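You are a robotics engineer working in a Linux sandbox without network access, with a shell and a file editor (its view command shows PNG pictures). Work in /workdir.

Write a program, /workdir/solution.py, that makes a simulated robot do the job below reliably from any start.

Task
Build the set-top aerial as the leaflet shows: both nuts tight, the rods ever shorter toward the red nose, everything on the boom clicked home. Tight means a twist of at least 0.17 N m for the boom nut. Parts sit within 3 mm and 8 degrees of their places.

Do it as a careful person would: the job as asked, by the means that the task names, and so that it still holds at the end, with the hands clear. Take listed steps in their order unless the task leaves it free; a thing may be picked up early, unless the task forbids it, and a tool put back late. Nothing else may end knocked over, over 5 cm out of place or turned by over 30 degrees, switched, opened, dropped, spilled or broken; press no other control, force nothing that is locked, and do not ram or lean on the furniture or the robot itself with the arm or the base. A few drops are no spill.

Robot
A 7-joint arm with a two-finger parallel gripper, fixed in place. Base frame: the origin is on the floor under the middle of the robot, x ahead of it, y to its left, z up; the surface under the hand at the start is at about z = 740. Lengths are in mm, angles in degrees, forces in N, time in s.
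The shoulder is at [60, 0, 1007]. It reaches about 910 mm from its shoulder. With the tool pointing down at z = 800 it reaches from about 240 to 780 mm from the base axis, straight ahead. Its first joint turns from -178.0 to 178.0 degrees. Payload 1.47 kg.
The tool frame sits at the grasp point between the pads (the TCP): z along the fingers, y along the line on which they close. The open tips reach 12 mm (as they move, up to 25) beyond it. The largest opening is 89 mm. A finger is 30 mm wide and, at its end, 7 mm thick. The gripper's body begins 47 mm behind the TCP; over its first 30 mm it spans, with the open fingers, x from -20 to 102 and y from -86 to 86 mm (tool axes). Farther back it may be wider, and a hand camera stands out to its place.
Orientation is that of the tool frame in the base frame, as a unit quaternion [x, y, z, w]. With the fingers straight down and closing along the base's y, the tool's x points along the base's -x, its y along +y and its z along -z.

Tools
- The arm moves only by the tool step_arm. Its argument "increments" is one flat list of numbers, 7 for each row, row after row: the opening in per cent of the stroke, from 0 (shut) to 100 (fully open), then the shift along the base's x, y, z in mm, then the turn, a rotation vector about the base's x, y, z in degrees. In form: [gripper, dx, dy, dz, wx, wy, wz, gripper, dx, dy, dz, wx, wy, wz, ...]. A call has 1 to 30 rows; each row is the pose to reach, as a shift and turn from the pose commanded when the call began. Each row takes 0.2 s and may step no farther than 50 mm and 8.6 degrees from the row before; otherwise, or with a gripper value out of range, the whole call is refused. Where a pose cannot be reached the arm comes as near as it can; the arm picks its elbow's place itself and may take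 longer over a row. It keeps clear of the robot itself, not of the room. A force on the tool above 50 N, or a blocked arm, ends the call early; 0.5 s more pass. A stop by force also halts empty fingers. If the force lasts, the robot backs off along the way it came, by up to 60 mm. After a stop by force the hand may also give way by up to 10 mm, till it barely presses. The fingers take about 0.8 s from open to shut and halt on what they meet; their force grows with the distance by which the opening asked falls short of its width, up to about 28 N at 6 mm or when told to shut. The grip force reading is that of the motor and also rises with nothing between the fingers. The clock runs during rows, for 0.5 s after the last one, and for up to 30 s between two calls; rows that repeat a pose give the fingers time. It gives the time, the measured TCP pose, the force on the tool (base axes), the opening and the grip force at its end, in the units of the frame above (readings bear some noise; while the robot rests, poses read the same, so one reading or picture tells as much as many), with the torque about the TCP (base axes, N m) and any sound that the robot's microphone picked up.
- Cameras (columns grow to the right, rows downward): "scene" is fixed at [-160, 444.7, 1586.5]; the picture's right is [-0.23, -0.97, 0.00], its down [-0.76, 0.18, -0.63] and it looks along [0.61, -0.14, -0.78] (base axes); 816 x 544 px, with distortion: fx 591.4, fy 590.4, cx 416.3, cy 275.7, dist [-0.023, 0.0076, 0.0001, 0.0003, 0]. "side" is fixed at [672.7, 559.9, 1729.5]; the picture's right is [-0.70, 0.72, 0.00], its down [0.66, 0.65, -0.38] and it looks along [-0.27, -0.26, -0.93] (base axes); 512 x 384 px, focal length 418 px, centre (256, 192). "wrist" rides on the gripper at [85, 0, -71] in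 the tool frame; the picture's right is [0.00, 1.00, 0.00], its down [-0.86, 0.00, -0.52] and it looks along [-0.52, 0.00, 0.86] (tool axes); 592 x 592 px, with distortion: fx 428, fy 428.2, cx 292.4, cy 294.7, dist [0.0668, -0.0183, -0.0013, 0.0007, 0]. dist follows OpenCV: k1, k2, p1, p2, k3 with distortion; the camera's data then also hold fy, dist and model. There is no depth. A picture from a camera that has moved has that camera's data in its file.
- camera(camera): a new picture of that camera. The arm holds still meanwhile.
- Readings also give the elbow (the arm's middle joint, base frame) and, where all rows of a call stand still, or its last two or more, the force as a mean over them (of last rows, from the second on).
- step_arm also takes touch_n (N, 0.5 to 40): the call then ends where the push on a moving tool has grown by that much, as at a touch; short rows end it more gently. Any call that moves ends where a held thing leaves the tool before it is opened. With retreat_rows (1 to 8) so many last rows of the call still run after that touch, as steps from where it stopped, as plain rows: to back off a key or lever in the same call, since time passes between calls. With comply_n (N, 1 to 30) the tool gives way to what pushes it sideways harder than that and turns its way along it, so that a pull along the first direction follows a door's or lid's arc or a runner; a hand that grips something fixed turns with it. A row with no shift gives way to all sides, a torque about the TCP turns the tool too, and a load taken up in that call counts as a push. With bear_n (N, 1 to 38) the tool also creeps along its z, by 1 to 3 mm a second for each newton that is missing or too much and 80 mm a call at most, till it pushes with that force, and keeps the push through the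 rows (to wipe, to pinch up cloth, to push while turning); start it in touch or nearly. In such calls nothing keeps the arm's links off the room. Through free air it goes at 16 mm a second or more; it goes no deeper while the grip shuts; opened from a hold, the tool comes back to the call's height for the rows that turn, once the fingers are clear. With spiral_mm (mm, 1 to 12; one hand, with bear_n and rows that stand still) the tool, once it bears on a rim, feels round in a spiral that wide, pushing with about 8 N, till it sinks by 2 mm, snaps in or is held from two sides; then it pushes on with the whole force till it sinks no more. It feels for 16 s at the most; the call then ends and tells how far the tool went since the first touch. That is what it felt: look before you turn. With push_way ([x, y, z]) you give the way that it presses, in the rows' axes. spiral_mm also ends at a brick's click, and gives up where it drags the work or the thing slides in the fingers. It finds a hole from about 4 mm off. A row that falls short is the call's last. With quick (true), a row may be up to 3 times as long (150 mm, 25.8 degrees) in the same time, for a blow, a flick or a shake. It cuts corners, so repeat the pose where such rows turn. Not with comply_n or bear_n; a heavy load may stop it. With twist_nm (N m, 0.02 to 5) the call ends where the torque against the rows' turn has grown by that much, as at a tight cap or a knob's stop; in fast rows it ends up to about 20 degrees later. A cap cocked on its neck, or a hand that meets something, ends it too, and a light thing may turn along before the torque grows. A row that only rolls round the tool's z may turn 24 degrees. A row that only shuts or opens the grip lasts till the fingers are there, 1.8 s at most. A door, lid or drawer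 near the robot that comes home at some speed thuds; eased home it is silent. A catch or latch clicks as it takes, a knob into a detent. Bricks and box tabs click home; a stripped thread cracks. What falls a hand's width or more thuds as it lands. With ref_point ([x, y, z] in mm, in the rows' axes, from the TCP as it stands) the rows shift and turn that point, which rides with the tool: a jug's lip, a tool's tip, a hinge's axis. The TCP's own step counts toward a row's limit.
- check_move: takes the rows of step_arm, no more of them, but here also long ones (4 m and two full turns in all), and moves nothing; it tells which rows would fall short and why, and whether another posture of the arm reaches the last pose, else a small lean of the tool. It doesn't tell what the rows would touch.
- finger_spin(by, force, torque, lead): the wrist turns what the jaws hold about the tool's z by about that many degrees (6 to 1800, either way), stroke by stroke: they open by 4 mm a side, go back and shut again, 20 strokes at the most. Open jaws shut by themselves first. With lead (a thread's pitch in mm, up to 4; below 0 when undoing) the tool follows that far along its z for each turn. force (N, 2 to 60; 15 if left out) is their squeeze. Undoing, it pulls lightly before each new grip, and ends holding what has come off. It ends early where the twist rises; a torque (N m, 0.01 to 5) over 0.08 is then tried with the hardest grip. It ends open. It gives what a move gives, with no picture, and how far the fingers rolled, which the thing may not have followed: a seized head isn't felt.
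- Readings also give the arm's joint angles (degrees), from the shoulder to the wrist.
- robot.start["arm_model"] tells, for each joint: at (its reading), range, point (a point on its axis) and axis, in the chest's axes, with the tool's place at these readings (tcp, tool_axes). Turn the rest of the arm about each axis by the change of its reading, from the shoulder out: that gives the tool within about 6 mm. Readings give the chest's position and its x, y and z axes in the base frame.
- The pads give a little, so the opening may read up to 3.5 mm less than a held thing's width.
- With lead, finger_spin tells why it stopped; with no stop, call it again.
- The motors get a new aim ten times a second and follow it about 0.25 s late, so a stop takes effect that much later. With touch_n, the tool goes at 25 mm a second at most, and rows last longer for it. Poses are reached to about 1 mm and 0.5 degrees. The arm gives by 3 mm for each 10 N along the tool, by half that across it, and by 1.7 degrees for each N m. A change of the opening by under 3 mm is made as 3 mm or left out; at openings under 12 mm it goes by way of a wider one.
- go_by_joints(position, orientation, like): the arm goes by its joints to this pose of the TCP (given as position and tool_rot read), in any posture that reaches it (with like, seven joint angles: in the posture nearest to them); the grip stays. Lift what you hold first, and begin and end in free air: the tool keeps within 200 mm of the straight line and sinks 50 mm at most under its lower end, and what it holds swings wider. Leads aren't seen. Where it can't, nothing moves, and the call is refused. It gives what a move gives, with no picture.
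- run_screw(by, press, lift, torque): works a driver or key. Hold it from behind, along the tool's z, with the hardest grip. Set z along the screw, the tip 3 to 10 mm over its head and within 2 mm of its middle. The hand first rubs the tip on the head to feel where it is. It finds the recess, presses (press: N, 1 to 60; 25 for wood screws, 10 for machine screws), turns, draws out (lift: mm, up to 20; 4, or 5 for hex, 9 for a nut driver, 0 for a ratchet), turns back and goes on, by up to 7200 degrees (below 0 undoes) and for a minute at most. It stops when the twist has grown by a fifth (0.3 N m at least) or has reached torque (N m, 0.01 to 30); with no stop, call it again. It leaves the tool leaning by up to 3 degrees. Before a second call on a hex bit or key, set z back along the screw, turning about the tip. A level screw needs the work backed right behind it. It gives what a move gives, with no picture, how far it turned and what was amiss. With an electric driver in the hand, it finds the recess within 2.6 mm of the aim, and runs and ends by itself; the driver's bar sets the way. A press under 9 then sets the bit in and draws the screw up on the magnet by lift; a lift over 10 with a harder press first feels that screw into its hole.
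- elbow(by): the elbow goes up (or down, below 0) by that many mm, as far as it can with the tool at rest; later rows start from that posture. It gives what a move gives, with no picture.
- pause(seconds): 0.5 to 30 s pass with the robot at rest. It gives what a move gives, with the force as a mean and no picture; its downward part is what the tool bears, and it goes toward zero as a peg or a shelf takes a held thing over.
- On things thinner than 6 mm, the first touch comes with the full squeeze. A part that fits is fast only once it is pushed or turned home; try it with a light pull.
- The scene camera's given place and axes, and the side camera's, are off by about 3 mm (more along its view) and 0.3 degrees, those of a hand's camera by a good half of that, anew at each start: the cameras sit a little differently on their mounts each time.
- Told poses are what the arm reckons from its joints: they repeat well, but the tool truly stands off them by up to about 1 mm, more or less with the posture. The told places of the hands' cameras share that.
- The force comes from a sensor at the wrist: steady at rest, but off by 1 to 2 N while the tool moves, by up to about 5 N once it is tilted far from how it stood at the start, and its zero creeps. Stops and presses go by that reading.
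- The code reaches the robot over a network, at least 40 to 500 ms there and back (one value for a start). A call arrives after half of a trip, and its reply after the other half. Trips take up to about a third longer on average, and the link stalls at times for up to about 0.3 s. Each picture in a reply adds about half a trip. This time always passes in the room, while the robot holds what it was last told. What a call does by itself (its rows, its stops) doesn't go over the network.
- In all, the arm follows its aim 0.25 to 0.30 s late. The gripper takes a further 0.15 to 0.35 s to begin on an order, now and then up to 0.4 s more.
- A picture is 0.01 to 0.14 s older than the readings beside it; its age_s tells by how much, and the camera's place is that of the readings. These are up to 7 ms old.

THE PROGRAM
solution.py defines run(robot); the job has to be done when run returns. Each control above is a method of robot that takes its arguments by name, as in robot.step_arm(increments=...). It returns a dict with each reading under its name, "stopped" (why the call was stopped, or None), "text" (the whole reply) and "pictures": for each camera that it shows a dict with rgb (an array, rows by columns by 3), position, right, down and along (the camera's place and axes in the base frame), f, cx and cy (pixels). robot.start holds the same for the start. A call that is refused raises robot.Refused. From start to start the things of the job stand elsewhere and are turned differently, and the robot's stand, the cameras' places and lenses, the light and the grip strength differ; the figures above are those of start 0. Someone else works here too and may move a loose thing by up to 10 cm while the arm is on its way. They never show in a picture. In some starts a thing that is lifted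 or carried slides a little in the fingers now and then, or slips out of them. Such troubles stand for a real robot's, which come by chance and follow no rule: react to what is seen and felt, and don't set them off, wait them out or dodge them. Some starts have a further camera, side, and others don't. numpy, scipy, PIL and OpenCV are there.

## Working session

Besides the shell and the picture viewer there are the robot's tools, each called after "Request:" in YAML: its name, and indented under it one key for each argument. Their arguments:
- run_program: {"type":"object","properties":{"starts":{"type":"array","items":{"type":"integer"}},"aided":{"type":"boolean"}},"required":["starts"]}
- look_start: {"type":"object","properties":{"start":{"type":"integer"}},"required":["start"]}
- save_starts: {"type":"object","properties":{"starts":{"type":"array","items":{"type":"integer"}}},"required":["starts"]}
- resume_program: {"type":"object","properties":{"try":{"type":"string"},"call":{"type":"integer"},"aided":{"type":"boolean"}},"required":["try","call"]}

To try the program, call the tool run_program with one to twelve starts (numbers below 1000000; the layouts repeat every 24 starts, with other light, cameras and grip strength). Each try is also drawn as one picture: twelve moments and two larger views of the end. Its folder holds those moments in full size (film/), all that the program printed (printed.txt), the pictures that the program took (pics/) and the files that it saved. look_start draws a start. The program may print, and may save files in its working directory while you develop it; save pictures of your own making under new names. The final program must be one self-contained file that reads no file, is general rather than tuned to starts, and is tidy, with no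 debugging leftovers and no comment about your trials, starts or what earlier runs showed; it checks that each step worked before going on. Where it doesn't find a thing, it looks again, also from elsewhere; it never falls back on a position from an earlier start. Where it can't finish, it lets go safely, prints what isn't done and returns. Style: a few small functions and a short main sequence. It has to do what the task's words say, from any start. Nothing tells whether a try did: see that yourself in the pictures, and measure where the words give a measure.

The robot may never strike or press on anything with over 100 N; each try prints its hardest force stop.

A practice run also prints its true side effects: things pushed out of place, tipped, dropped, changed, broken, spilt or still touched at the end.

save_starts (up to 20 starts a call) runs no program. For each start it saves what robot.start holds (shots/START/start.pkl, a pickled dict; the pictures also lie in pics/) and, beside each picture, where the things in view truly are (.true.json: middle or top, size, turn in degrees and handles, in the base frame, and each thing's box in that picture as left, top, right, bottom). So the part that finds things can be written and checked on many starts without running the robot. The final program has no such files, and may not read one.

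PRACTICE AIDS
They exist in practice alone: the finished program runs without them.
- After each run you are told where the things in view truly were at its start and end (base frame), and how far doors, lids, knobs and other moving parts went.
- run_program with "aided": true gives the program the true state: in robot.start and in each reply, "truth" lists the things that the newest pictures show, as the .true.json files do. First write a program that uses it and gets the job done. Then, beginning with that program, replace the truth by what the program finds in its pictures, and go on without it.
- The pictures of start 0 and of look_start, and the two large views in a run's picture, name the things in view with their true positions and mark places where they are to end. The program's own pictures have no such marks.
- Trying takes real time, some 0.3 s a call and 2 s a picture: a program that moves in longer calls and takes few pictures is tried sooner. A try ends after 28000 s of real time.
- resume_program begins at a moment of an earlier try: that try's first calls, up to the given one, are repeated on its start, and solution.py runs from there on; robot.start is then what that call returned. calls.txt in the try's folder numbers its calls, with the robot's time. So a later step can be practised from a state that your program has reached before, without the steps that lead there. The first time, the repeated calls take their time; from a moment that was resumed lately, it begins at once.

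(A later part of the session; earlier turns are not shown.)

```bash
cd /workdir && ls && wc -l src/*.py && cat solution.py && cat dev.py && cat stress.py && cat build.py
```

```text
__pycache__
build.py
calib_dims.py
calib_foot.py
cam.py
col.py
col2.py
dev.py
e.py
e1.py
e2.py
e3.py
e4.py
e5.py
e6.py
ed.py
ex.py
exp.py
h.py
lg.sh
mc.py
mcd.py
mont.py
off.py
ov.py
pics
pm.py
prof.py
res.py
runs
shots
solution.py
src
start0
stress.py
t1.py
t10.py
t11.py
t12.py
t13.py
t14.py
t15.py
t16.py
t17.py
t18.py
t2.py
t3.py
t4.py
t5.py
t6.py
t7.py
t8.py
t9.py
tab.py
tab.txt
tb.py
td.py
tk.py
tp.py
tpall.sh
v
   222 src/a_geometry.py
    75 src/b_parts.py
   187 src/c_vision.py
   183 src/d_arm.py
   106 src/e_bench.py
   123 src/f_find.py
   350 src/g_world.py
   314 src/h_plan.py
   154 src/i_handle.py
   255 src/j_build.py
  1969 total
exec(open('/workdir/stress.py').read())
import glob,os,sys,time,json
for _f in sorted(glob.glob('/workdir/src/[a-y]_*.py')): exec(compile(open(_f).read(),_f,'exec'))
_log=open('log.txt','w')
def log(*a):
    print(*a,file=_log,flush=True)
def say(arm,tag):
    r=arm.reading
    t=[l for l in r['text'].split('\n') if not l.startswith(('chest','elbow','joint','tool_rot','position','clock','force:','wrist_t','finger_'))]
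    log(tag,r['position'],'F',r['force'],'T',r['wrist_torque'],'gap',r['finger_gap'],r['finger_force'],' | '.join(t),[k for k in r if k not in ('stopped','text','clock','position','tool_rot','force','wrist_torque','finger_gap','finger_force','joint angles','elbow','chest position','chest axes','pictures','truth')])
import pickle
_B=[None]; _T=time.time()
def NOTE(*a):
    b=_B[0]
    log(f"[{b.arm.reading['clock'] if b else 0:.0f}|{_N[0]}]",*a)
_N=[0]; VERB=[0]
def _count(robot):
    class R:
        start=robot.start; Refused=robot.Refused
        def __getattr__(s,k):
            f=getattr(robot,k)
            def g(**kw):
                _N[0]+=1; r=f(**kw)
                if r.get('heard') or VERB[0]: log(f"  <{_N[0]} {k}>",r.get('heard',''),r.get('position'),r.get('mean force',r.get('force')),r.get('wrist_torque'),r.get('finger_gap'),r.get('stopped') or '')
                return r
            return g
    return R()
def WHERE(S,p):
    if p.pose is None: return 'NONE'
    q=carry(inv(S.board.pose),p.place); return f"u{q[0]:.0f} v{q[1]:.0f} z{q[2]-S.board.top:.0f} tilt{angle(p.pose[:3,2],Z):.0f}"
def HOOK(b):
    _B[0]=b; S=b.scene
    if S.board is None: return
    log('he',S.mounting[:3,3].round(2),turn_between(np.eye(4),S.mounting).round(2),'top',S.board.top,S.board.half,len(S.fixtures))
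    pickle.dump(dict(parts=[(p.name,p.pose,p.flat) for p in S.parts],board=S.board.__dict__,fixtures=S.fixtures,mounting=S.mounting,tone=S.tone),open('scene.pkl','wb'))
_detect=Scene.detect
def _det(S,parts,views):
    state=[(p.name,p.pose,p.flat,p.mounted) for p in S.parts]; _detect(S,parts,views)
    if len(parts)<6 and len(views)<7:
        pickle.dump(dict(parts=state,sought=[S.parts.index(p) for p in parts],calls=[getattr(v,'call',0) for v in views]),open(f'det{_N[0]}.pkl','wb'))
Scene.detect=_det
_pic=Arm.picture
def _picture(a):
    v=_pic(a); v.call=_N[0]; return v
Arm.picture=_picture
_run=run
def run(robot):
    try: _run(_count(robot))
    except Exception:
        import traceback; log(traceback.format_exc())
    log('real',time.time()-_T)
exec(open('/workdir/dev.py').read())
import random, inspect
P_DROP=0.5
def run(robot):
    rnd=random.Random(int(time.time()*1000)); R=_count(robot); plain=R.step_arm; st=dict(plan=None,seen=set())
    b=Builder(R); HOOK(b)
    take=b.take
    def take2(part,grip):
        take(part,grip); st['plan']=None
        if id(part) not in st['seen']:
            st['seen'].add(id(part))
            if rnd.random()<P_DROP*(0.4 if part.name in('boom','pillar') else 1): st['plan']=rnd.choice(['way','way','seat'])
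    b.take=take2
    def step_arm(increments,**kw):
        names=[f.function for f in inspect.stack()[:9]]; rows=np.reshape(increments,(-1,7))
        if b.scene.in_hand and ((st['plan']=='way' and 'travel' in names and len(rows)>5) or (st['plan'] and 'aim_at' in names)):
            k=rnd.randrange(len(rows)) if 'travel' in names else 0; st['plan']=None
            rows=rows[:k+1] if k else np.zeros((1,7)); rows=np.r_[rows,rows[-1:],rows[-1:],rows[-1:]]; rows[max(k-1,0):,0]=opening(b.grip.width+14)
            plain(increments=rows.ravel().tolist()); r=plain(increments=[0.]*7*4); r['stopped']='left the tool'
            q=carry(inv(b.scene.board.pose),r['position']); NOTE('DROP',b.scene.in_hand.name,q[:2].round(),round(q[2]-748)); return r
        return plain(increments=increments,**kw)
    R.step_arm=step_arm
    try:
        b.scene.survey(); HOOK(b); skipped=[]; to_do=b.scene.to_do; b.scene.to_do=lambda:[s for s in to_do() if s not in skipped]
        while b.scene.to_do():
            try: b.build()
            except GiveUp as e:
                s=b.scene.to_do()[0]; NOTE('GAVEUP',e,[WHERE(b.scene,p) for p in b.scene.named(s.name)]); print('GAVEUP',e); skipped.append(s)
                if s.name in('pillar','boom') or len(skipped)>3: break
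                if s.name=='box': skipped.append(STEPS[6])
        b.withdraw()
    except Exception:
        import traceback; log(traceback.format_exc())
    log('real',time.time()-_T)
import glob,re,ast,sys
parts=[]
for f in sorted(glob.glob('/workdir/src/[a-y]_*.py')):
    parts.append('\n'.join(l for l in open(f).read().split('\n') if not re.match(r'\s*(NOTE|HOOK)\(',l)).strip('\n'))
text='\n\n\n'.join(parts)+'\n'
tree=ast.parse(text)
assert not re.search('NOTE|HOOK|WHERE',text)
open(sys.argv[1] if len(sys.argv)>1 else '/workdir/solution.py','w').write(text)
# unused things
words=re.findall(r'[A-Za-z_]\w*',text)
import collections; c=collections.Counter(words)
for n in ast.walk(tree):
    if isinstance(n,(ast.FunctionDef,ast.ClassDef)) and c[n.name]<2 and not n.name.startswith('__') and n.name!='run': print('unused',n.name)
    if isinstance(n,ast.FunctionDef):
        st={x.id for x in ast.walk(n) if isinstance(x,ast.Name) and isinstance(x.ctx,ast.Store)}
        ld={x.id for x in ast.walk(n) if isinstance(x,ast.Name) and isinstance(x.ctx,ast.Load)}
        for v in st-ld-{'_'}: print('unused local',n.name,v)
        if n.end_lineno-n.lineno>32: print('long',n.name,n.end_lineno-n.lineno)
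    if isinstance(n,ast.Name) and isinstance(n.ctx,ast.Store) and n.id.isupper() and c[n.id]<2: print('unused const',n.id)
print(len(text.split('\n')),'lines;',sum(len(l)>120 for l in text.split('\n')),'over 120')
```

```bash
cd /workdir && cat src/a_geometry.py src/b_parts.py src/d_arm.py
```

```text
"""Builds the set-top aerial: pillars, boom, nuts, terminal box, lid, reflector, rods.

Parts are found by colour and measured by fitting their shapes to the edges in the hand camera's
pictures. Lengths are in mm, angles in degrees; poses are 4 x 4 matrices in the base frame.
"""
import collections
import contextlib
import functools
import itertools

import cv2
import numpy as np
from scipy.spatial import cKDTree
from scipy.spatial.distance import cdist
from scipy.spatial.transform import Rotation

X, Y, Z = np.eye(3)


class Setback(Exception):
    """A step went wrong; it can be tried again after a new look."""


class GiveUp(Exception):
    """The job cannot be finished."""


# ---------------------------------------------------------------- poses

def shift(*offset):
    pose = np.eye(4)
    pose[:3, 3] = np.ravel(offset)
    return pose


def turn(axis, degrees=1.0):
    pose = np.eye(4)
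    pose[:3, :3] = cv2.Rodrigues(np.radians(degrees) * np.asarray(axis, float))[0]
    return pose


def inv(pose):
    return np.linalg.inv(pose)


def carry(pose, points):
    return np.asarray(points, float) @ pose[:3, :3].T + pose[:3, 3]


def unit(vectors):
    return vectors / (np.linalg.norm(vectors, axis=-1, keepdims=True) + 1e-12)


def norm(vector):
    return float(np.linalg.norm(vector))


def heading(vector):
    return float(np.degrees(np.arctan2(vector[1], vector[0])))


def wrap(degrees):
    return (degrees + 180) % 360 - 180


def angle(a, b):
    return float(np.degrees(np.arccos(np.clip(unit(a) @ unit(b), -1, 1))))


def turn_between(start, end):
    """Rotation vector, in base axes, that takes one pose's attitude to the other's."""
    return Rotation.from_matrix(end[:3, :3] @ start[:3, :3].T).as_rotvec(degrees=True)


def alike(one, two, distance, degrees):
    return norm((one - two)[:3, 3]) < distance and norm(turn_between(one, two)) < degrees


def nudge(pose, step, pivot):
    """The pose turned by step[3:] about a point and then shifted by step[:3]."""
    return shift(pivot + step[:3]) @ turn(step[3:]) @ shift(-pivot) @ pose


def is_upright(pose):
    return angle(pose[:3, 2], Z) < 30


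def righted(pose, up, pivot):
    """The pose turned about a point till this way points straight up."""
    return nudge(pose, np.r_[0, 0, 0, unit(np.cross(up, Z)) * angle(up, Z)], pivot)


# ---------------------------------------------------------------- shapes

class Shape:
    """Blocks and cylinders, each (colour, middle, size, cylinder's axis or None), the main one first."""

    def __init__(self, solids, holes=(), bevel=0.6):
        self.colours = np.array([s[0] for s in solids])
        self.middles = np.array([s[1] for s in solids], float)
        self.halves = np.array([s[2] for s in solids], float) / 2
        self.round = np.array([[s[3] not in (None, k) for k in range(3)] for s in solids])
        self.cylinders = [(k, *np.flatnonzero(across)) for k, across in enumerate(self.round) if across.any()]
        self.low = (self.middles - self.halves).min(0)
        self.high = (self.middles + self.halves).max(0)
        self.middle = (self.low + self.high) / 2
        self.core = self.middles[0]
        self.solids, self.holes, self.bevel = solids, holes, bevel
        self.corners = np.concatenate([self.middles + self.halves * signs
                                       for signs in itertools.product((1, -1), repeat=3)])

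    def joined(self, other, offset):
        moved = [(colour, offset + middle, size, axis) for colour, middle, size, axis in other.solids]
        return Shape(self.solids + moved, self.holes, self.bevel)

    def distances(self, points):
        """Signed distance of each point from each solid."""
        offset = np.ascontiguousarray(points.T[:, None] - self.middles.T[..., None], np.float32)
        out = np.abs(offset) - self.halves.T[..., None].astype(np.float32)
        for k, one, two in self.cylinders:
            out[one, k], out[two, k] = np.hypot(offset[one, k], offset[two, k]) - self.halves[k, one], -1e6
        return (np.sqrt((np.maximum(out, 0) ** 2).sum(0)) + np.minimum(out.max(0), 0)).T

    def crossings(self, points, ways, grow):
        """Where each line enters and leaves each solid; it enters after it leaves on a miss."""
        offset, halves = points[:, None] - self.middles, self.halves + grow
        ways = np.where(np.abs(ways) < 1e-9, 1e-9, ways)[:, None]
        one, two = (-halves - offset) / ways, (halves - offset) / ways
        enter, leave = np.minimum(one, two).max(-1), np.maximum(one, two).min(-1)
        a = (ways ** 2 * self.round).sum(-1) + 1e-12
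        b = (ways * offset * self.round).sum(-1)
        c = (offset ** 2 * self.round).sum(-1) - (halves * self.round).max(1) ** 2
        root = np.sqrt(np.maximum(b * b - a * c, 0))
        is_round = self.round.any(1)
        return (np.where(is_round, np.maximum(enter, (-b - root) / a), enter),
                np.where(is_round, np.minimum(leave, (-b + root) / a), leave))

    def hides(self, points, eye, grow):
        enter, leave = self.crossings(points, unit(eye - points), grow)
        return ((leave > enter) & (leave > 0)).any(1)

    def cloud(self):
        """Points on the solids' surfaces, at most 4 mm apart."""
        clouds = []
        for middle, half, is_round in zip(self.middles, self.halves, self.round):
            grid = np.stack(np.meshgrid(*(np.linspace(-1, 1, int(h / 2) + 2 + r) for h, r in zip(half, is_round))), -1)
            grid = grid[np.abs(grid).max(-1) == 1]
            grid[:, is_round] /= np.maximum(np.linalg.norm(grid[:, is_round], axis=1, keepdims=True), 1)
            clouds.append(middle + grid * half)
        return np.concatenate(clouds)

    def sparse(self):
        """The corners, and a few of the cloud's points."""
        return np.r_[self.corners, self.cloud[np.unique(self.cloud // 14, axis=0, return_index=True)[1]]]

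    def edges(self):
        """Samples along the edges: point, tangent, the two faces' normals, radius, solid."""
        rows = []
        for k in range(len(self.middles)):
            rows += self._cylinder_edges(k) if self.round[k].any() else self._block_edges(k)
        for middle, diameter, way in self.holes:
            for out in circle(X, Y, 16):
                rows.append((middle + out * diameter / 2, np.cross(Z, out), way * Z, way * Z, 0, 0))
        point, tangent, one, two, radius, solid = (np.array(c) for c in zip(*rows))
        alike = self.colours == self.colours[solid][:, None]
        alike[np.arange(len(solid)), solid] = False
        joint = np.zeros(len(solid), bool)
        for face in (one, two):
            probe = point + face * (radius[:, None] + 0.3)
            joint |= ((self.distances(probe) < 0.1) & alike).any(1) & face.any(1)
        return [c[~joint] for c in (point, tangent, one, two, radius, solid)]

    def _block_edges(self, k):
        rows, half = [], self.halves[k] - self.bevel
        for a, b, c in ((X, Y, Z), (Y, Z, X), (Z, X, Y)):
            for one, two in itertools.product((b, -b), (c, -c)):
                rows += [(self.middles[k] + (a * t + one + two) * half, a, one, two, self.bevel, k)
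                         for t in spread(half @ a, 2.0)]
        return rows

    def _cylinder_edges(self, k):
        a, b = np.eye(3)[self.round[k]]
        axis = np.cross(a, b)
        radius, half = self.halves[k] @ a, abs(self.halves[k] @ axis)
        rows = []
        for way in (axis, -axis):
            rows += [(self.middles[k] + axis * half * t, way, 0 * X, 0 * X, radius, k)
                     for t in spread(half, 2.0)]
            rows += [(self.middles[k] + way * half + out * radius, np.cross(axis, out), way, out, 0, k)
                     for out in circle(a, b, 32 if radius > 6 else 16)]
        return rows

    def outline(self, eye):
        """The edge samples that an eye sees: point, outward way, tangent, colour, on the rim?"""
        point, tangent, one, two, radius, solid = self.edges
        sight = unit(eye - point)
        a, b = (one * sight).sum(1), (two * sight).sum(1)
        out = unit(np.cross(tangent, sight))
        out[(out * (one + two)).sum(1) < 0] *= -1
        rim, crease = (a * b <= 0), (a > 0.1) & (b > 0.1)
        point = point + radius[:, None] * np.where(rim[:, None], out, unit(one + two))
        seen = np.flatnonzero(rim | crease)
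        seen = seen[~self.hides(point[seen], eye, -0.6 * self.bevel)]
        enter, leave = self.crossings(point[seen] + out[seen] * 0.8, sight[seen], 0)
        colour = self.colours[solid[seen]]
        backed = ((leave > enter) & (self.colours == colour[:, None])).any(1)
        return point[seen], out[seen], tangent[seen], colour, rim[seen] & ~backed


def spread(half, spacing):
    """Even samples of -1..1 for an edge with this half length."""
    count = int(np.clip(2 * half / spacing, 2, max(16, half / 4)))
    return (np.arange(count) + 0.5) / count * 2 - 1


def circle(a, b, count):
    return [a * np.cos(t) + b * np.sin(t) for t in np.arange(count) * 2 * np.pi / count]


# ---------------------------------------------------------------- the kit and the hand
# A part's frame has its origin at the middle of its underside, z up and y along its rod or long
# side; the boom's and the foot's x points toward the nose.

def saddle(top):
    legs = [("black", (0, side * 12.2, 5.35), (17.6, 3.25, 10.7), None) for side in (1, -1)]
    pin = ("black", (0, 0, 7.2), (4, 4, 7), 2)
    return [("black", (0, 0, (10.7 + top) / 2), (17.6, 27.6, top - 10.7), None), *legs, pin]


def bar(length, height, root=13.8):
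    end = length / 2 - 5.5
    return [solid for side in (1, -1) for solid in (
        ("metal", (0, side * (root + end) / 2, height), (6.8, end - root, 6.8), 1),
        ("red", (0, side * (end + 2.75), height), (6.8, 5.5, 6.8), 1))]


STUDS = (-111, 111)
SEATS = {"reflector": -175, "box": -143, "rod 260": -81, "rod 240": -49, "rod 220": -17,
         "rod 200": 15, "rod 180": 47, "rod 160": 79, "rod 140": 143, "rod 120": 175}
RODS = {f"rod {length}": length for length in range(260, 100, -20)}
EITHER_WAY_UP = ("pillar", "boom")
PLATE_TOP, STUD_TOP, PILLAR_TOP, BOOM_TOP, BAR_HEIGHT = 14, 83, 40, 14, 17.7
SHAPES = {
    "foot": Shape([("iron", (0, 0, PLATE_TOP / 2), (276, 83, PLATE_TOP), None)]
                  + [("metal", (x, 0, (PLATE_TOP + STUD_TOP) / 2), (5.8, 5.8, STUD_TOP - PLATE_TOP), 2)
                     for x in STUDS], bevel=2.3),
    "pillar": Shape([("metal", (0, 0, 20), (20.2, 20.2, PILLAR_TOP), 2)], [(Z * PILLAR_TOP, 6.3, 1)]),
    "boom": Shape([("metal", (-2, 0, 7), (376, 20, BOOM_TOP), None), ("red", (190, 0, 7), (8, 20, BOOM_TOP), None)],
                  [(X * x + Z * BOOM_TOP, 6.85 if x in STUDS else 5.05, 1) for x in (*STUDS, *SEATS.values())]),
    "nut": Shape([("blue", (0, 0, 8.35), (25, 25, 8.7), 2), ("blue", (0, 0, 2), (12, 12, 4), 2)], [(Z * 12.7, 6, 1)]),
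    "box": Shape([("orange", (0, 0, 24.65), (23.6, 33.6, 16.1), None)] + saddle(16.6)),
    "lid": Shape([("orange", (0, 0, 10.1), (24, 34, 7), None), ("orange", (0, 0, 3.3), (18, 28, 6.6), None)]),
    "reflector": Shape(saddle(30) + bar(270, 22.6) + bar(270, 57.6, 6.75)
                       + [("black", (0, 0, 46.1), (5.6, 13.5, 32.2), None)]),
    **{name: Shape(saddle(24.5) + bar(length, BAR_HEIGHT)) for name, length in RODS.items()},
}

Step = collections.namedtuple("Step", "name base seat entry")
Step.__doc__ = "A part, what it goes on, its place on the foot, and how far above that it meets its guide."
BOOM_SEAT = PLATE_TOP + PILLAR_TOP
NUT_SEAT, SADDLE_SEAT = BOOM_SEAT + BOOM_TOP, BOOM_SEAT + BOOM_TOP - 10.7
STEPS = [
    *(Step("pillar", "foot", (x, 0, PLATE_TOP), STUD_TOP - PLATE_TOP) for x in STUDS),
    Step("boom", "foot", (0, 0, BOOM_SEAT), STUD_TOP - BOOM_SEAT),
    *(Step("nut", "boom", (x, 0, NUT_SEAT), STUD_TOP - NUT_SEAT) for x in STUDS),
    Step("box", "boom", (SEATS["box"], 0, SADDLE_SEAT), 10.7),
    Step("lid", "box", (SEATS["box"], 0, SADDLE_SEAT + 26.1), 6.6),
    *(Step(name, "boom", (SEATS[name], 0, SADDLE_SEAT), 10.7) for name in ("reflector", *RODS)),
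]

CAMERA = np.eye(4)
CAMERA[:3] = np.transpose([[0, 1, 0], [-0.8565, 0, -0.5161], [-0.5161, 0, 0.8565], [85, 0, -71]])


def tip_reach(gap):
    """How far the finger tips stand out beyond the tool's origin at this opening."""
    return np.sqrt(55 ** 2 - (gap / 2 - 9) ** 2) - 29.8


def finger_solids(gap):
    half, tip = gap / 2, tip_reach(gap)
    return [("hand", (0, side * (half + out), tip - back), size, None) for side in (1, -1)
            for out, back, size in ((3.5, 20.5, (31, 7, 41)), (10.75, 24.25, (18, 7.5, 33.5)),
                                    (16, 48, (28, 22, 14)), (26, 63, (28, 48, 18)))]


@functools.cache
def hand_shape(gap):
    return Shape(finger_solids(gap) + [
        ("hand", (5, 0, -66), (54, 104, 38), None), ("hand", (0, 0, -120), (80, 104, 70), None),
        ("hand", (-44.5, 0, -104.5), (25, 36, 37), None), ("hand", (92, 0, -86), (36, 32, 36), None),
        ("hand", (58, 0, -112), (44, 30, 26), None), ("hand", (0, 0, -225), (90, 90, 140), 2)])


# ---------------------------------------------------------------- the arm

JOINT_ROOM = np.array([[5, 5, 5, 42, 60, 105, 20], [5, 5, 5, 8, 60, 25, 20]])


def pose_of(reading):
    pose = shift(reading["position"])
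    pose[:3, :3] = Rotation.from_quat(reading["tool_rot"]).as_matrix()
    return pose


def opening(gap):
    """A gap between the fingers in per cent of their stroke."""
    return float(np.clip(gap / 0.889, 0, 100))


def down(yaw):
    """The tool pointing straight down, its camera on the side opposite to this heading."""
    return turn(Z, yaw) @ np.diag([-1.0, 1, -1, 1])


class Kinematics:
    """Tells the joint angles for a pose of the tool, with the elbow upright."""

    def __init__(self, start):
        model, chest = start["arm_model"], shift(start["chest position"])
        chest[:3, :3] = np.transpose(start["chest axes"])
        self.zero, self.limits = np.array(model["at"]), np.array(model["range"])
        self.points, self.axes = carry(chest, model["point"]), unit(np.array(model["axis"]) @ chest[:3, :3].T)
        self.tool = shift(model["tcp"])
        self.tool[:3, :3] = Rotation.from_matrix(np.transpose(model["tool_axes"])).as_matrix()
        self.tool, self.shoulder = chest @ self.tool, self.points[1]

    def forward(self, joints):
        """The tool's pose, and its motion per degree of each joint."""
        pose, points, axes = np.eye(4), [], []
        for point, axis, degrees in zip(self.points, self.axes, joints - self.zero):
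            points.append(carry(pose, point))
            axes.append(pose[:3, :3] @ axis)
            step = turn(axis, degrees)
            step[:3, 3] = point - step[:3, :3] @ point
            pose = pose @ step
        pose = pose @ self.tool
        return pose, np.c_[np.radians(np.cross(axes, pose[:3, 3] - points)), axes].T

    def solve(self, pose):
        """Joint angles with room to spare on all sides, or None."""
        bearing = heading(pose[:3, 3] - 200 * pose[:3, 2] - self.shoulder)
        joints = np.array([bearing, 20, 0, 100, 0, 80, 0.0])
        joints[6] = heading(self.forward(joints)[0][:3, :3].T @ pose[:3, 0])
        free, weight = [0, 1, 3, 4, 5, 6], np.array([1, 1, 1, 4, 4, 4])
        for _ in range(25):
            reached, slopes = self.forward(joints)
            error = np.r_[pose[:3, 3] - reached[:3, 3], turn_between(reached, pose)] * weight
            if norm(error) < 0.5:
                joints[6] = wrap(joints[6])
                inside = (joints > self.limits[:, 0] + JOINT_ROOM[0]) & (joints < self.limits[:, 1] - JOINT_ROOM[1])
                return joints if inside.all() else None
            slopes = slopes[:, free] * weight[:, None]
            step = np.linalg.solve(slopes.T @ slopes + 0.02 * np.eye(6), slopes.T @ error)
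            joints[free] += step * min(1, 25 / np.abs(step).max())
        return None


def between(start, end, pace):
    """Poses along the straight way from one pose to another, at most `pace` mm and 8 degrees apart."""
    step = np.r_[end[:3, 3] - start[:3, 3], turn_between(start, end)]
    count = int(np.ceil(max(norm(step[:3]) / pace, norm(step[3:]) / 8) - 0.001))
    return [nudge(start, step * (k + 1) / count, start[:3, 3]) for k in range(count)]


class Arm:
    """Moves the tool through poses and keeps the latest readings."""

    def __init__(self, robot):
        self.robot, self.kinematics = robot, Kinematics(robot.start)
        self.reading, self.aim, self.opening = robot.start, pose_of(robot.start), 100
        self.load, self.clips = np.zeros((0, 3)), 0

    @property
    def pose(self):
        return pose_of(self.reading)

    @property
    def gap(self):
        return self.reading["finger_gap"]

    @property
    def force(self):
        return np.array(self.reading.get("mean force", self.reading["force"]))

    def call(self, control, **arguments):
        """Runs a control that ends wherever it ends, and counts the clips heard to snap in or pop out."""
        try:
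            self.reading = getattr(self.robot, control)(**arguments)
        except self.robot.Refused as refusal:
            raise Setback(f"{control} was refused") from refusal
        self.aim = self.pose
        heard = str(self.reading.get("heard", ""))
        self.clips += heard.count("snap") + heard.count("click") - heard.count("pop")
        return self.reading

    def rows(self, poses, **options):
        """Runs one row for each pose; tells why that was stopped, if it was."""
        steps = [[self.opening, *(pose[:3, 3] - self.aim[:3, 3]), *turn_between(self.aim, pose)] for pose in poses]
        self.call("step_arm", increments=np.round(steps, 3).ravel().tolist(), **options)
        if "out of reach" in self.reading["text"]:
            return None if alike(self.pose, poses[-1], 3, 2) else "out of reach"
        if not self.reading["stopped"] and "bear_n" not in options:
            self.aim = poses[-1]
        return self.reading["stopped"]

    def move(self, *stations, pace=45, **options):
        """Goes in straight lines through the stations; tells why that was stopped, if it was."""
        poses = [pose for a, b in zip((self.aim, *stations), stations) for pose in between(a, b, pace)]
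        for first in range(0, len(poses), 20):
            if stopped := self.rows(poses[first:first + 20], **options):
                return stopped
        return None

    def fingers(self, gap):
        """Opens or shuts the fingers where the tool stands."""
        self.opening = opening(gap)
        self.rows([self.aim] * 3)

    def bearing(self, point):
        return heading(point - self.kinematics.shoulder)

    def reaches(self, pose):
        return self.kinematics.solve(pose) is not None

    def raised(self, pose, height):
        """The pose lifted, if need be, till the hand and its load are above a height: a number, or a relief."""
        body = carry(pose, np.r_[hand_shape(20).sparse, hand_shape(89).corners, self.load])
        return shift(Z * ((height(body) if callable(height) else height) - body[:, 2]).max(initial=0)) @ pose

    def follow(self, *stations, **options):
        """Goes to each station in turn, where nothing should be in the way."""
        for station in stations:
            if self.move(station, **options) or norm(self.pose[:3, 3] - station[:3, 3]) > 5:
                raise Setback("the hand was stopped on its way")

    def overhead(self, pose, height):
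        """A reachable pose over this one, above a height, with its joint angles; or None."""
        above = self.raised(pose, height)
        inward = shift(-8 * unit((pose[:3, 3] - self.kinematics.shoulder) * (1, 1, 0)))
        for _ in range(6):
            if (joints := self.kinematics.solve(above)) is not None:
                return above, joints
            above = inward @ above
        return None

    def waypoints(self, above, joints, height):
        """Poses on the way to another, turned as the joints would turn; a load keeps low and to the straight line."""
        start, loaded = np.array(self.reading["joint angles"]), len(self.load) > 0
        middle = self.load.mean(0) if loaded else 0 * X
        first, last = carry(self.aim, middle), carry(above, middle)
        first[2] = last[2] = min(first[2], last[2])
        turning = np.abs(joints - start).max()
        count = int(max(turning / 7, norm(last - first) / 30) if loaded else turning / 25) + 1
        for share in np.arange(1, count) / count:
            pose = self.kinematics.forward(start + (joints - start) * share)[0]
            straight = shift(first + (last - first) * share - carry(pose, middle)) @ pose
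            yield ((loaded and self.overhead(straight, height))
                   or self.overhead(pose, height) or [self.raised(pose, height)])[0]

    def travel(self, target, height):
        """Goes to a pose by a way that stays above a height and within the joints' ranges."""
        if not (goal := self.overhead(target, height)):
            raise Setback("a pose is out of reach")
        self.follow((self.overhead(self.aim, height) or [self.raised(self.aim, height)])[0])
        above, end = goal
        if self.move(*self.waypoints(above, end, height), above):
            raise Setback("the hand was stopped on its way")
        if abs(self.reading["joint angles"][4] - end[4]) > 12:
            with contextlib.suppress(Setback):
                self.call("elbow", by=60)
        self.follow(target)

    def picture(self):
        return View(self.robot.camera(camera="wrist")["pictures"]["wrist"], Shape(finger_solids(self.gap)))
```

```bash
cd /workdir && cat src/g_world.py
```

```text
# ---------------------------------------------------------------- what is known of the scene

ROUGH = (8, 8, 8, 15, 15, 20)
ON_FLOOR = (4, 4, 0.05, 0.01, 0.01, 6)
ON_SEAT = (2, 2, 3, 1, 3, 3)
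FINE = (3, 2, 1.5, 1.5)
CLOSE = (12, 8, 5, 3, 2.5, 2, 2)
GOOD_FIT, TIPPED, LEANING = 0.25, 0.85, 0.7
LOW_CARRY = 44


class Part:
    def __init__(self, name):
        self.name, self.shape, self.has_bar = name, SHAPES[name], name in (*RODS, "reflector")
        self.pose, self.flat, self.doubted, self.mounted = None, False, False, name == "foot"

    @property
    def place(self):
        return carry(self.pose, self.shape.core)

    @property
    def cloud(self):
        return carry(self.pose, self.shape.cloud)

    def covers(self, point, margin):
        return self.shape.distances(carry(inv(self.pose), [point])).min() < margin


class Scene:
    """The parts and the board, measured with the hand camera."""

    def __init__(self, arm):
        self.arm, self.board, self.tone, self.in_hand = arm, None, None, None
        self.mounting, self.fixtures, self.failed_grasps = np.eye(4), np.zeros((0, 3)), []
        self.parts = [Part(name) for name in ("foot", "boom", "reflector", *RODS, "box", "lid",
                                              "nut", "nut", "pillar", "pillar")]
        self.foot = self.parts[0]

    def named(self, name):
        return [part for part in self.parts if part.name == name]

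    def known(self, but=()):
        return [part for part in self.parts if part.pose is not None and part not in (*but, self.in_hand)]

    def seats(self, step):
        """The poses that a step's part may have when mounted."""
        yaws = range(0, 360, {"boom": 360, "pillar": 15, "nut": 15}.get(step.name, 180))
        return [self.foot.pose @ shift(step.seat) @ turn(Z, yaw) for yaw in yaws]

    def is_seated(self, step, pose):
        """Whether a part at this pose is on its seat, or at least in its guide."""
        return any(norm((pose - seat)[:2, 3]) < 4 and -4 < (pose - seat)[2, 3] < step.entry + 2
                   and norm(turn_between(seat, pose)) < 12 for seat in self.seats(step))

    def to_do(self):
        return [step for step in STEPS
                if not any(part.mounted and self.is_seated(step, part.pose) for part in self.named(step.name))]

    def near(self, point, but):
        """The known parts that might hide something at a point."""
        return [part for part in self.known(but) if part.covers(point, 70)]

    def hidden(self, part, pose, tool):
        """Whether other parts hide most of a part at this pose from the camera of a tool."""
        points, eye = carry(pose, part.shape.cloud[::3]), (tool @ CAMERA)[:3, 3]
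        points = points[np.linalg.norm(points - tool[:3, 3], axis=1) < 130]
        hides = np.zeros(len(points), bool)
        for other in self.near(carry(pose, part.shape.core), [part]):
            hides |= other.shape.hides(carry(inv(other.pose), points), carry(inv(other.pose), eye), 1)
        return hides.mean() > 0.6

    def candidates(self, name, views):
        """Roughly fitted poses of a part that the views suggest, the best first."""
        shape = SHAPES[name]
        tried = [fit(shape, guess, closest(views, carry(guess, shape.core), 3), ROUGH, (10, 6, 4, 2.5))
                 for guess in guesses(name, views, self.board, self.known())]
        tried.sort(key=lambda pair: -pair[1] * (LEANING if self.laid_flat(name, pair[0]) is None else 1))
        return [pose for pose, _ in tried]

    def identify(self, part, last, candidates, views):
        """Gives a part the best fitting of its last poses, its seats and some candidates; or no pose."""
        shape = part.shape
        steps = [step for step in STEPS if step.name == part.name
                 and any(other.name == step.base and other.mounted for other in self.known())
                 and not any(other.name == step.name and self.is_seated(step, other.pose) for other in self.known())]
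        seats = [shift(Z * 3) @ self.seats(step)[0] for step in steps]
        seats = [fit(shape, seat, closest(views, seat[:3, 3], 5), ON_SEAT, (8, 5), self.near(seat[:3, 3], ()))[0]
                 for seat in seats]
        free = [pose for pose in last + candidates
                if not any(other.covers(carry(pose, shape.core), 2) for other in self.known([self.foot]))]
        fits = [result for result in (self.measure(part, pose, views) for pose in seats + free[:7])
                if self.can_lie(shape, result[0]) or any(alike(result[0], pose, 3, 8) for pose in last)
                or any(self.is_seated(step, result[0]) for step in steps)]
        pose, score, flat = max(fits, key=lambda result: result[1], default=(None, 0, False))
        part.pose, part.flat = (pose if score > GOOD_FIT else None), flat
        NOTE("detect", part.name, round(score, 2), flat, WHERE(self, part))

    def detect(self, parts, views):
        """Looks for parts anywhere in the views; those that aren't found are left without a pose."""
        last = {part: [] if part.pose is None else [part.pose] for part in parts}
        for part in parts:
            part.pose, part.doubted = None, False
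        for name, alikes in itertools.groupby(sorted(parts, key=self.parts.index), lambda part: part.name):
            candidates = self.candidates(name, views)
            for part in alikes:
                self.identify(part, last[part], candidates, views)

    def can_lie(self, shape, pose):
        """Whether a part at this pose rests on something, and is not inside it; a pin may be in a hole."""
        points = carry(pose, shape.cloud[np.abs(shape.cloud[:, :2]).max(1) > 2.5])
        gap = min([(points[:, 2] - self.board.floor(points, 8)).min(),
                   *(part.shape.distances(carry(inv(part.pose), points)).min() for part in self.known())])
        return -3.7 < gap < BATTEN + 3 and self.board.before_leaflet(points.mean(0)[None]) > -8

    def floors(self, name):
        return self.board.top + np.array([0, -BOARD_THICKNESS, *[BATTEN] * (name == "boom")])

    def laid_flat(self, name, pose):
        """The pose laid flat on a floor, if it nearly lies so; else None."""
        flat, corners = settled(SHAPES[name], pose, self.floors(name)), SHAPES[name].corners
        return flat if np.abs(carry(flat, corners) - carry(pose, corners))[:, 2].max() < 4.5 else None

    def measure(self, part, guess, views):
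        """Fits a part in several views; gives its pose, the score and whether it lies flat."""
        place = carry(guess, part.shape.core)
        views, others = closest(views, place, 5), self.near(place, [part])
        pose, score = fit(part.shape, guess, views, ROUGH, (4, *FINE), others)
        if (flat := self.laid_flat(part.name, pose)) is not None:
            flat, flat_score = fit(part.shape, flat, views, ON_FLOOR, (3, *FINE), others)
            if flat_score > LEANING * score:
                return flat, flat_score * (1 if is_upright(flat) else TIPPED), True
        grounded = dropped(part.shape, pose, self.floors(part.name))
        return (grounded if abs(grounded[2, 3] - pose[2, 3]) < 3.5 else pose), LEANING * score, False

    def calibrate(self, views, reaches):
        """Finds how the camera sits on the hand, by making all views agree on the parts."""
        parts = self.known()
        slack = np.concatenate([(3, 3, 3, 0.3, 0.3, 0.3), *[ON_FLOOR if part.flat else ROUGH for part in parts],
                                *[(0.3, 0.3, 0.3, 0.08, 0.08, 0.08)] * len(views)])
        state, first = np.zeros(len(slack)), 6 + 6 * len(parts)
        state[:6] = *self.mounting[:3, 3], *turn_between(np.eye(4), self.mounting)
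        for view in views:
            view.pose = view.told @ self.mounting
        for reach in reaches:
            normal, pull = np.diag(slack ** -2.0), -state / slack ** 2
            for (i, part), (j, view) in itertools.product(enumerate(parts), enumerate(views)):
                if match := match_edges(view, part.shape, part.pose, reach, self.near(part.place, [part])):
                    points, normals, offsets, sure, _ = match
                    eye = -pixel_slopes(view, points, normals, view.eye)
                    slopes = np.c_[eye[:, :3] @ view.pose[:3, :3], eye[:, 3:] @ view.pose[:3, :3],
                                   pixel_slopes(view, points, normals, part.place), eye]
                    index = np.r_[0:6, 6 + 6 * i:12 + 6 * i, first + 6 * j:first + 6 * j + 6]
                    weighted = slopes.T * sure / (1 + (offsets / (reach / 2)) ** 2) ** 2 / 2
                    normal[np.ix_(index, index)] += weighted @ slopes
                    pull[index] += weighted @ offsets
            step = np.linalg.solve(normal, pull)
            state += step
            self.mounting = shift(state[:3]) @ turn(state[3:6])
            for part, move in zip(parts, step[6:first].reshape(-1, 6)):
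                part.pose = nudge(part.pose, move, part.place)
            for view, stray in zip(views, state[first:].reshape(-1, 6)):
                view.pose = nudge(view.told @ self.mounting, stray, view.told[:3, 3])

    def calibrate_on_foot(self, views):
        """A first calibration, so that the heights seen can be trusted: the foot rests on the board."""
        foot = self.foot
        for guess in foot_guesses("foot", views, self.board, ()):
            foot.pose, foot.flat = fit(foot.shape, guess, views, ON_FLOOR, (12, 8, 6))[0], True
            self.calibrate(views, (10, 8, 6, 4, *FINE))
            NOTE("he", self.mounting[:3, 3].round(2), turn_between(np.eye(4), self.mounting).round(2))

    @property
    def ceiling(self):
        """The height above which the hand can go anywhere."""
        tops = [carry(part.pose, part.shape.corners)[:, 2].max() for part in self.known()]
        return max(tops + [self.board.top + STUD_TOP]) + 15

    def relief(self, points):
        """The height that a carried point keeps: low over the board, and in gentle slopes over taller things."""
        low = self.board.top + LOW_CARRY
        tall = np.concatenate([carry(part.pose, part.shape.sparse) for part in self.known()]) + Z * 14
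        tall = tall[tall[:, 2] > low]
        slopes = tall[:, 2] - 1.2 * np.maximum(cdist(points[:, :2], tall[:, :2]) - 25, 0)
        return np.maximum(slopes.max(1, initial=low), self.board.leaflet(points))

    def look(self):
        view = self.arm.picture()
        view.pose = view.told @ self.mounting
        self.tone = view.balance(self.tone)
        return view

    def look_at(self, point, distance, bearings, most=3):
        views, self.arm.opening = [], 100
        for pose in lookouts(self.arm, point, distance, bearings)[:most]:
            self.arm.travel(pose, self.ceiling + 20)
            views.append(self.look())
        return views

    def sweep(self, distance, bearings):
        """Views of the whole board and what is round it."""
        return [view for k, x in enumerate((-0.78, 0, 0.78)) for view in self.look_at(
            carry(self.board.pose, (x * self.board.half[0], 0, self.board.top)), distance, bearings[::(-1) ** k])]

    def strayed(self, views, but):
        """Measures anew the loose parts that the views show; gives those that have left their places."""
        for part in self.known(but):
            if not part.mounted and sum(view.shows(part.place[None], 25)[0] for view in views) > 1:
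                pose, score, flat = self.measure(part, part.pose, views)
                if score < 1.5 * GOOD_FIT:
                    NOTE("strayed", part.name, round(score, 2))
                    yield part
                else:
                    part.pose, part.flat = pose, flat

    def search(self, parts):
        """Looks for parts round their last places, and then everywhere from new sides."""
        places = [part.place for part in parts if part.pose is not None]
        views = [view for place in distinct([(0, place) for place in places], 60)
                 for view in self.look_at(place, 330, (-50, -310, -180, -100, -260))]
        parts = [*parts, *self.strayed(views, parts)]
        for distance, bearings in ((400, (-45, -315)), (340, (-110, -250)), (460, (-25, -180, -335)), (0, ())):
            if views:
                self.detect(parts, views)
            if not (parts := [part for part in parts if part.pose is None]) or not bearings:
                return
            views += self.sweep(distance, bearings)

    def find_aerial(self):
        """Looks for the foot where it has been shifted to; what is mounted goes with it."""
        foot = self.foot
        views = self.look_at(foot.place, 400, (-50, -310, -180, -100, -260))
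        tried = [foot.pose, *foot_guesses("foot", views, self.board, ())]
        pose, score = max((fit(foot.shape, guess, views, (15, 15, *ON_FLOOR[2:]), (24, 16, *CLOSE)) for guess in tried),
                          key=lambda result: result[1])
        NOTE("aerial", round(score, 2), (pose - foot.pose)[:3, 3].round(1))
        if score > GOOD_FIT:
            self.move(foot, pose @ turn(Z, 180 * (pose[:3, 0] @ foot.pose[:3, 0] < 0)))
        for part in self.parts:
            part.doubted &= not part.mounted

    def move(self, part, pose):
        """Notes a part's new pose; the rest of the aerial goes with a mounted part."""
        change = pose @ inv(part.pose)
        for other in self.known():
            if other is part or (part.mounted and other.mounted):
                other.pose = change @ other.pose

    def sight(self, part, view, slack):
        """Fits a part, with what is mounted on it, to one close view; it has to show near its place."""
        shape, group = part.shape, [part]
        for other in self.known([part]):
            if part.mounted and other.mounted and other.pose[2, 3] > part.pose[2, 3]:
                shape = shape.joined(other.shape, carry(inv(part.pose), other.pose[:3, 3]))
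                group.append(other)
        others = self.near(part.place, group) + [other for other in self.parts if other is self.in_hand]
        pose, score = fit(shape, part.pose, [view], slack, CLOSE, others)
        NOTE("sight", part.name, round(score, 2), (carry(pose, part.shape.core) - part.place).round(2), turn_between(part.pose, pose).round(2))
        if score < GOOD_FIT or norm(carry(pose, part.shape.core) - part.place) > 6:
            part.doubted = True
            raise Setback(f"the {part.name} is not where it should be")
        return pose

    def refresh(self, part, view):
        self.move(part, self.sight(part, view, ON_FLOOR if part.flat else (3, 3, 0.7, 2, 2, 3)))

    def measure_hold(self, hold, view):
        """Where the held part is in the tool's frame; it may have slid in the fingers."""
        tool, shape = view.tool, self.in_hand.shape
        firm, slid = (fit(shape, tool @ hold, [view], slack, reaches, axes=tool) for slack, reaches in (
            ((1.5, 1, 0.3, 0.1, 0.3, 0.1), CLOSE), ((6, 1, 6, 0.3, 12, 0.3), (24, 16, *CLOSE))))
        apart = np.abs(carry(firm[0], shape.corners) - carry(slid[0], shape.corners)).max()
        pose, score = slid if apart > 2.5 and slid[1] > firm[1] + 0.1 else firm
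        NOTE("hold", self.in_hand.name, "slid" if pose is slid[0] else "firm", *((round(r[1], 2), (inv(tool) @ r[0] - hold)[:3, 3].round(2), turn_between(hold, inv(tool) @ r[0]).round(1)) for r in (firm, slid)))
        if score < GOOD_FIT:
            raise Setback("it does not sit in the fingers as it should")
        self.in_hand.pose = pose
        return inv(tool) @ pose

    def note_fixtures(self, views):
        """Notes the board's rim and the wooden battens on it as things to keep clear of."""
        area = self.board.area(0)
        wood = agreed(views, "wood", area + Z * BATTEN) > 0.5
        wood = cv2.morphologyEx(wood.view(np.uint8), cv2.MORPH_OPEN, disc(9))
        wood = cv2.morphologyEx(wood, cv2.MORPH_CLOSE, np.ones((13, 1))) > 0
        inside = self.board.overhang(area)
        self.fixtures = np.r_[area[wood & (inside < -10)] + Z * BATTEN, area[inside > -CELL / 2 - 1]]

    def find_board(self):
        """Finds the board from the first picture and a look round from high above it."""
        arm, shoulder = self.arm, self.arm.kinematics.shoulder
        views, place = [View(arm.robot.start["pictures"]["wrist"], Shape(finger_solids(arm.gap)))], arm.pose[:3, 3]
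        self.tone = views[0].board_tone()
        if self.tone is not None:
            views[0].balance(self.tone)
            with contextlib.suppress(Setback):
                place = Board(views, TABLE).pose[:3, 3]
        out = (place - shoulder) * (1, 1, 0)
        place = at_level(shoulder + unit(out) * np.clip(norm(out), 350, 520), TABLE + 350)
        poses = [shift(place) @ down(arm.bearing(place) + bearing) for bearing in (-60, -180, -300)]
        with contextlib.suppress(Setback):
            arm.call("go_by_joints", position=place.tolist(), like=arm.kinematics.solve(poses[0]).tolist(),
                     orientation=Rotation.from_matrix(poses[0][:3, :3]).as_quat().tolist())
        for pose in poses:
            arm.travel(pose, TABLE + 200)
            views.append(arm.picture())
        tones = [tone for view in views if (tone := view.board_tone()) is not None]
        if not tones:
            raise Setback("the board is not in sight")
        self.tone = np.median(tones, 0)
        for view in views:
            view.balance(self.tone)
        self.board = Board(views, TABLE + BOARD_THICKNESS)
        return views

    def feel_board(self):
        """Touches a bare spot of the board to learn its height."""
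        arm, spot = self.arm, Room(self, None).spots[0]
        pose = shift(spot + Z * tip_reach(20)) @ down(arm.bearing(spot) - 180)
        arm.opening = opening(20)
        arm.travel(shift(Z * 12) @ pose, self.ceiling)
        arm.move(shift(Z * -12) @ pose, pace=2, touch_n=3)
        rise = arm.pose[2, 3] - pose[2, 3]
        NOTE("board", rise)
        arm.follow(shift(Z * 20) @ arm.aim)
        if abs(rise) < 4:
            self.board.top += rise
            for part in self.known():
                part.pose = shift(Z * rise) @ part.pose

    def survey(self):
        """Finds the board and the parts, and calibrates the camera on them."""
        views = self.find_board()
        for _ in range(2):
            middle = self.board.pose[:3, 3]
            views += self.sweep(380, (-305, -55))
            self.board = Board(views, self.board.top)
            if norm(self.board.pose[:3, 3] - middle) < 50:
                break
        self.calibrate_on_foot(views)
        self.detect(self.parts, views)
        self.note_fixtures(views)
        self.feel_board()
        self.calibrate(views, (4, 3, 2, *FINE[1:]))
        self.detect([part for part in self.parts if not part.flat], views)
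        self.search([part for part in self.parts if part.pose is None or not (part.flat and is_upright(part.pose))])
        if self.foot.pose is None:
            raise GiveUp("the foot is nowhere to be seen")
        self.foot.pose = self.foot.pose @ turn(Z, 180 * (self.foot.pose[:3, 0] @ self.board.pose[:3, 0] < 0))
```

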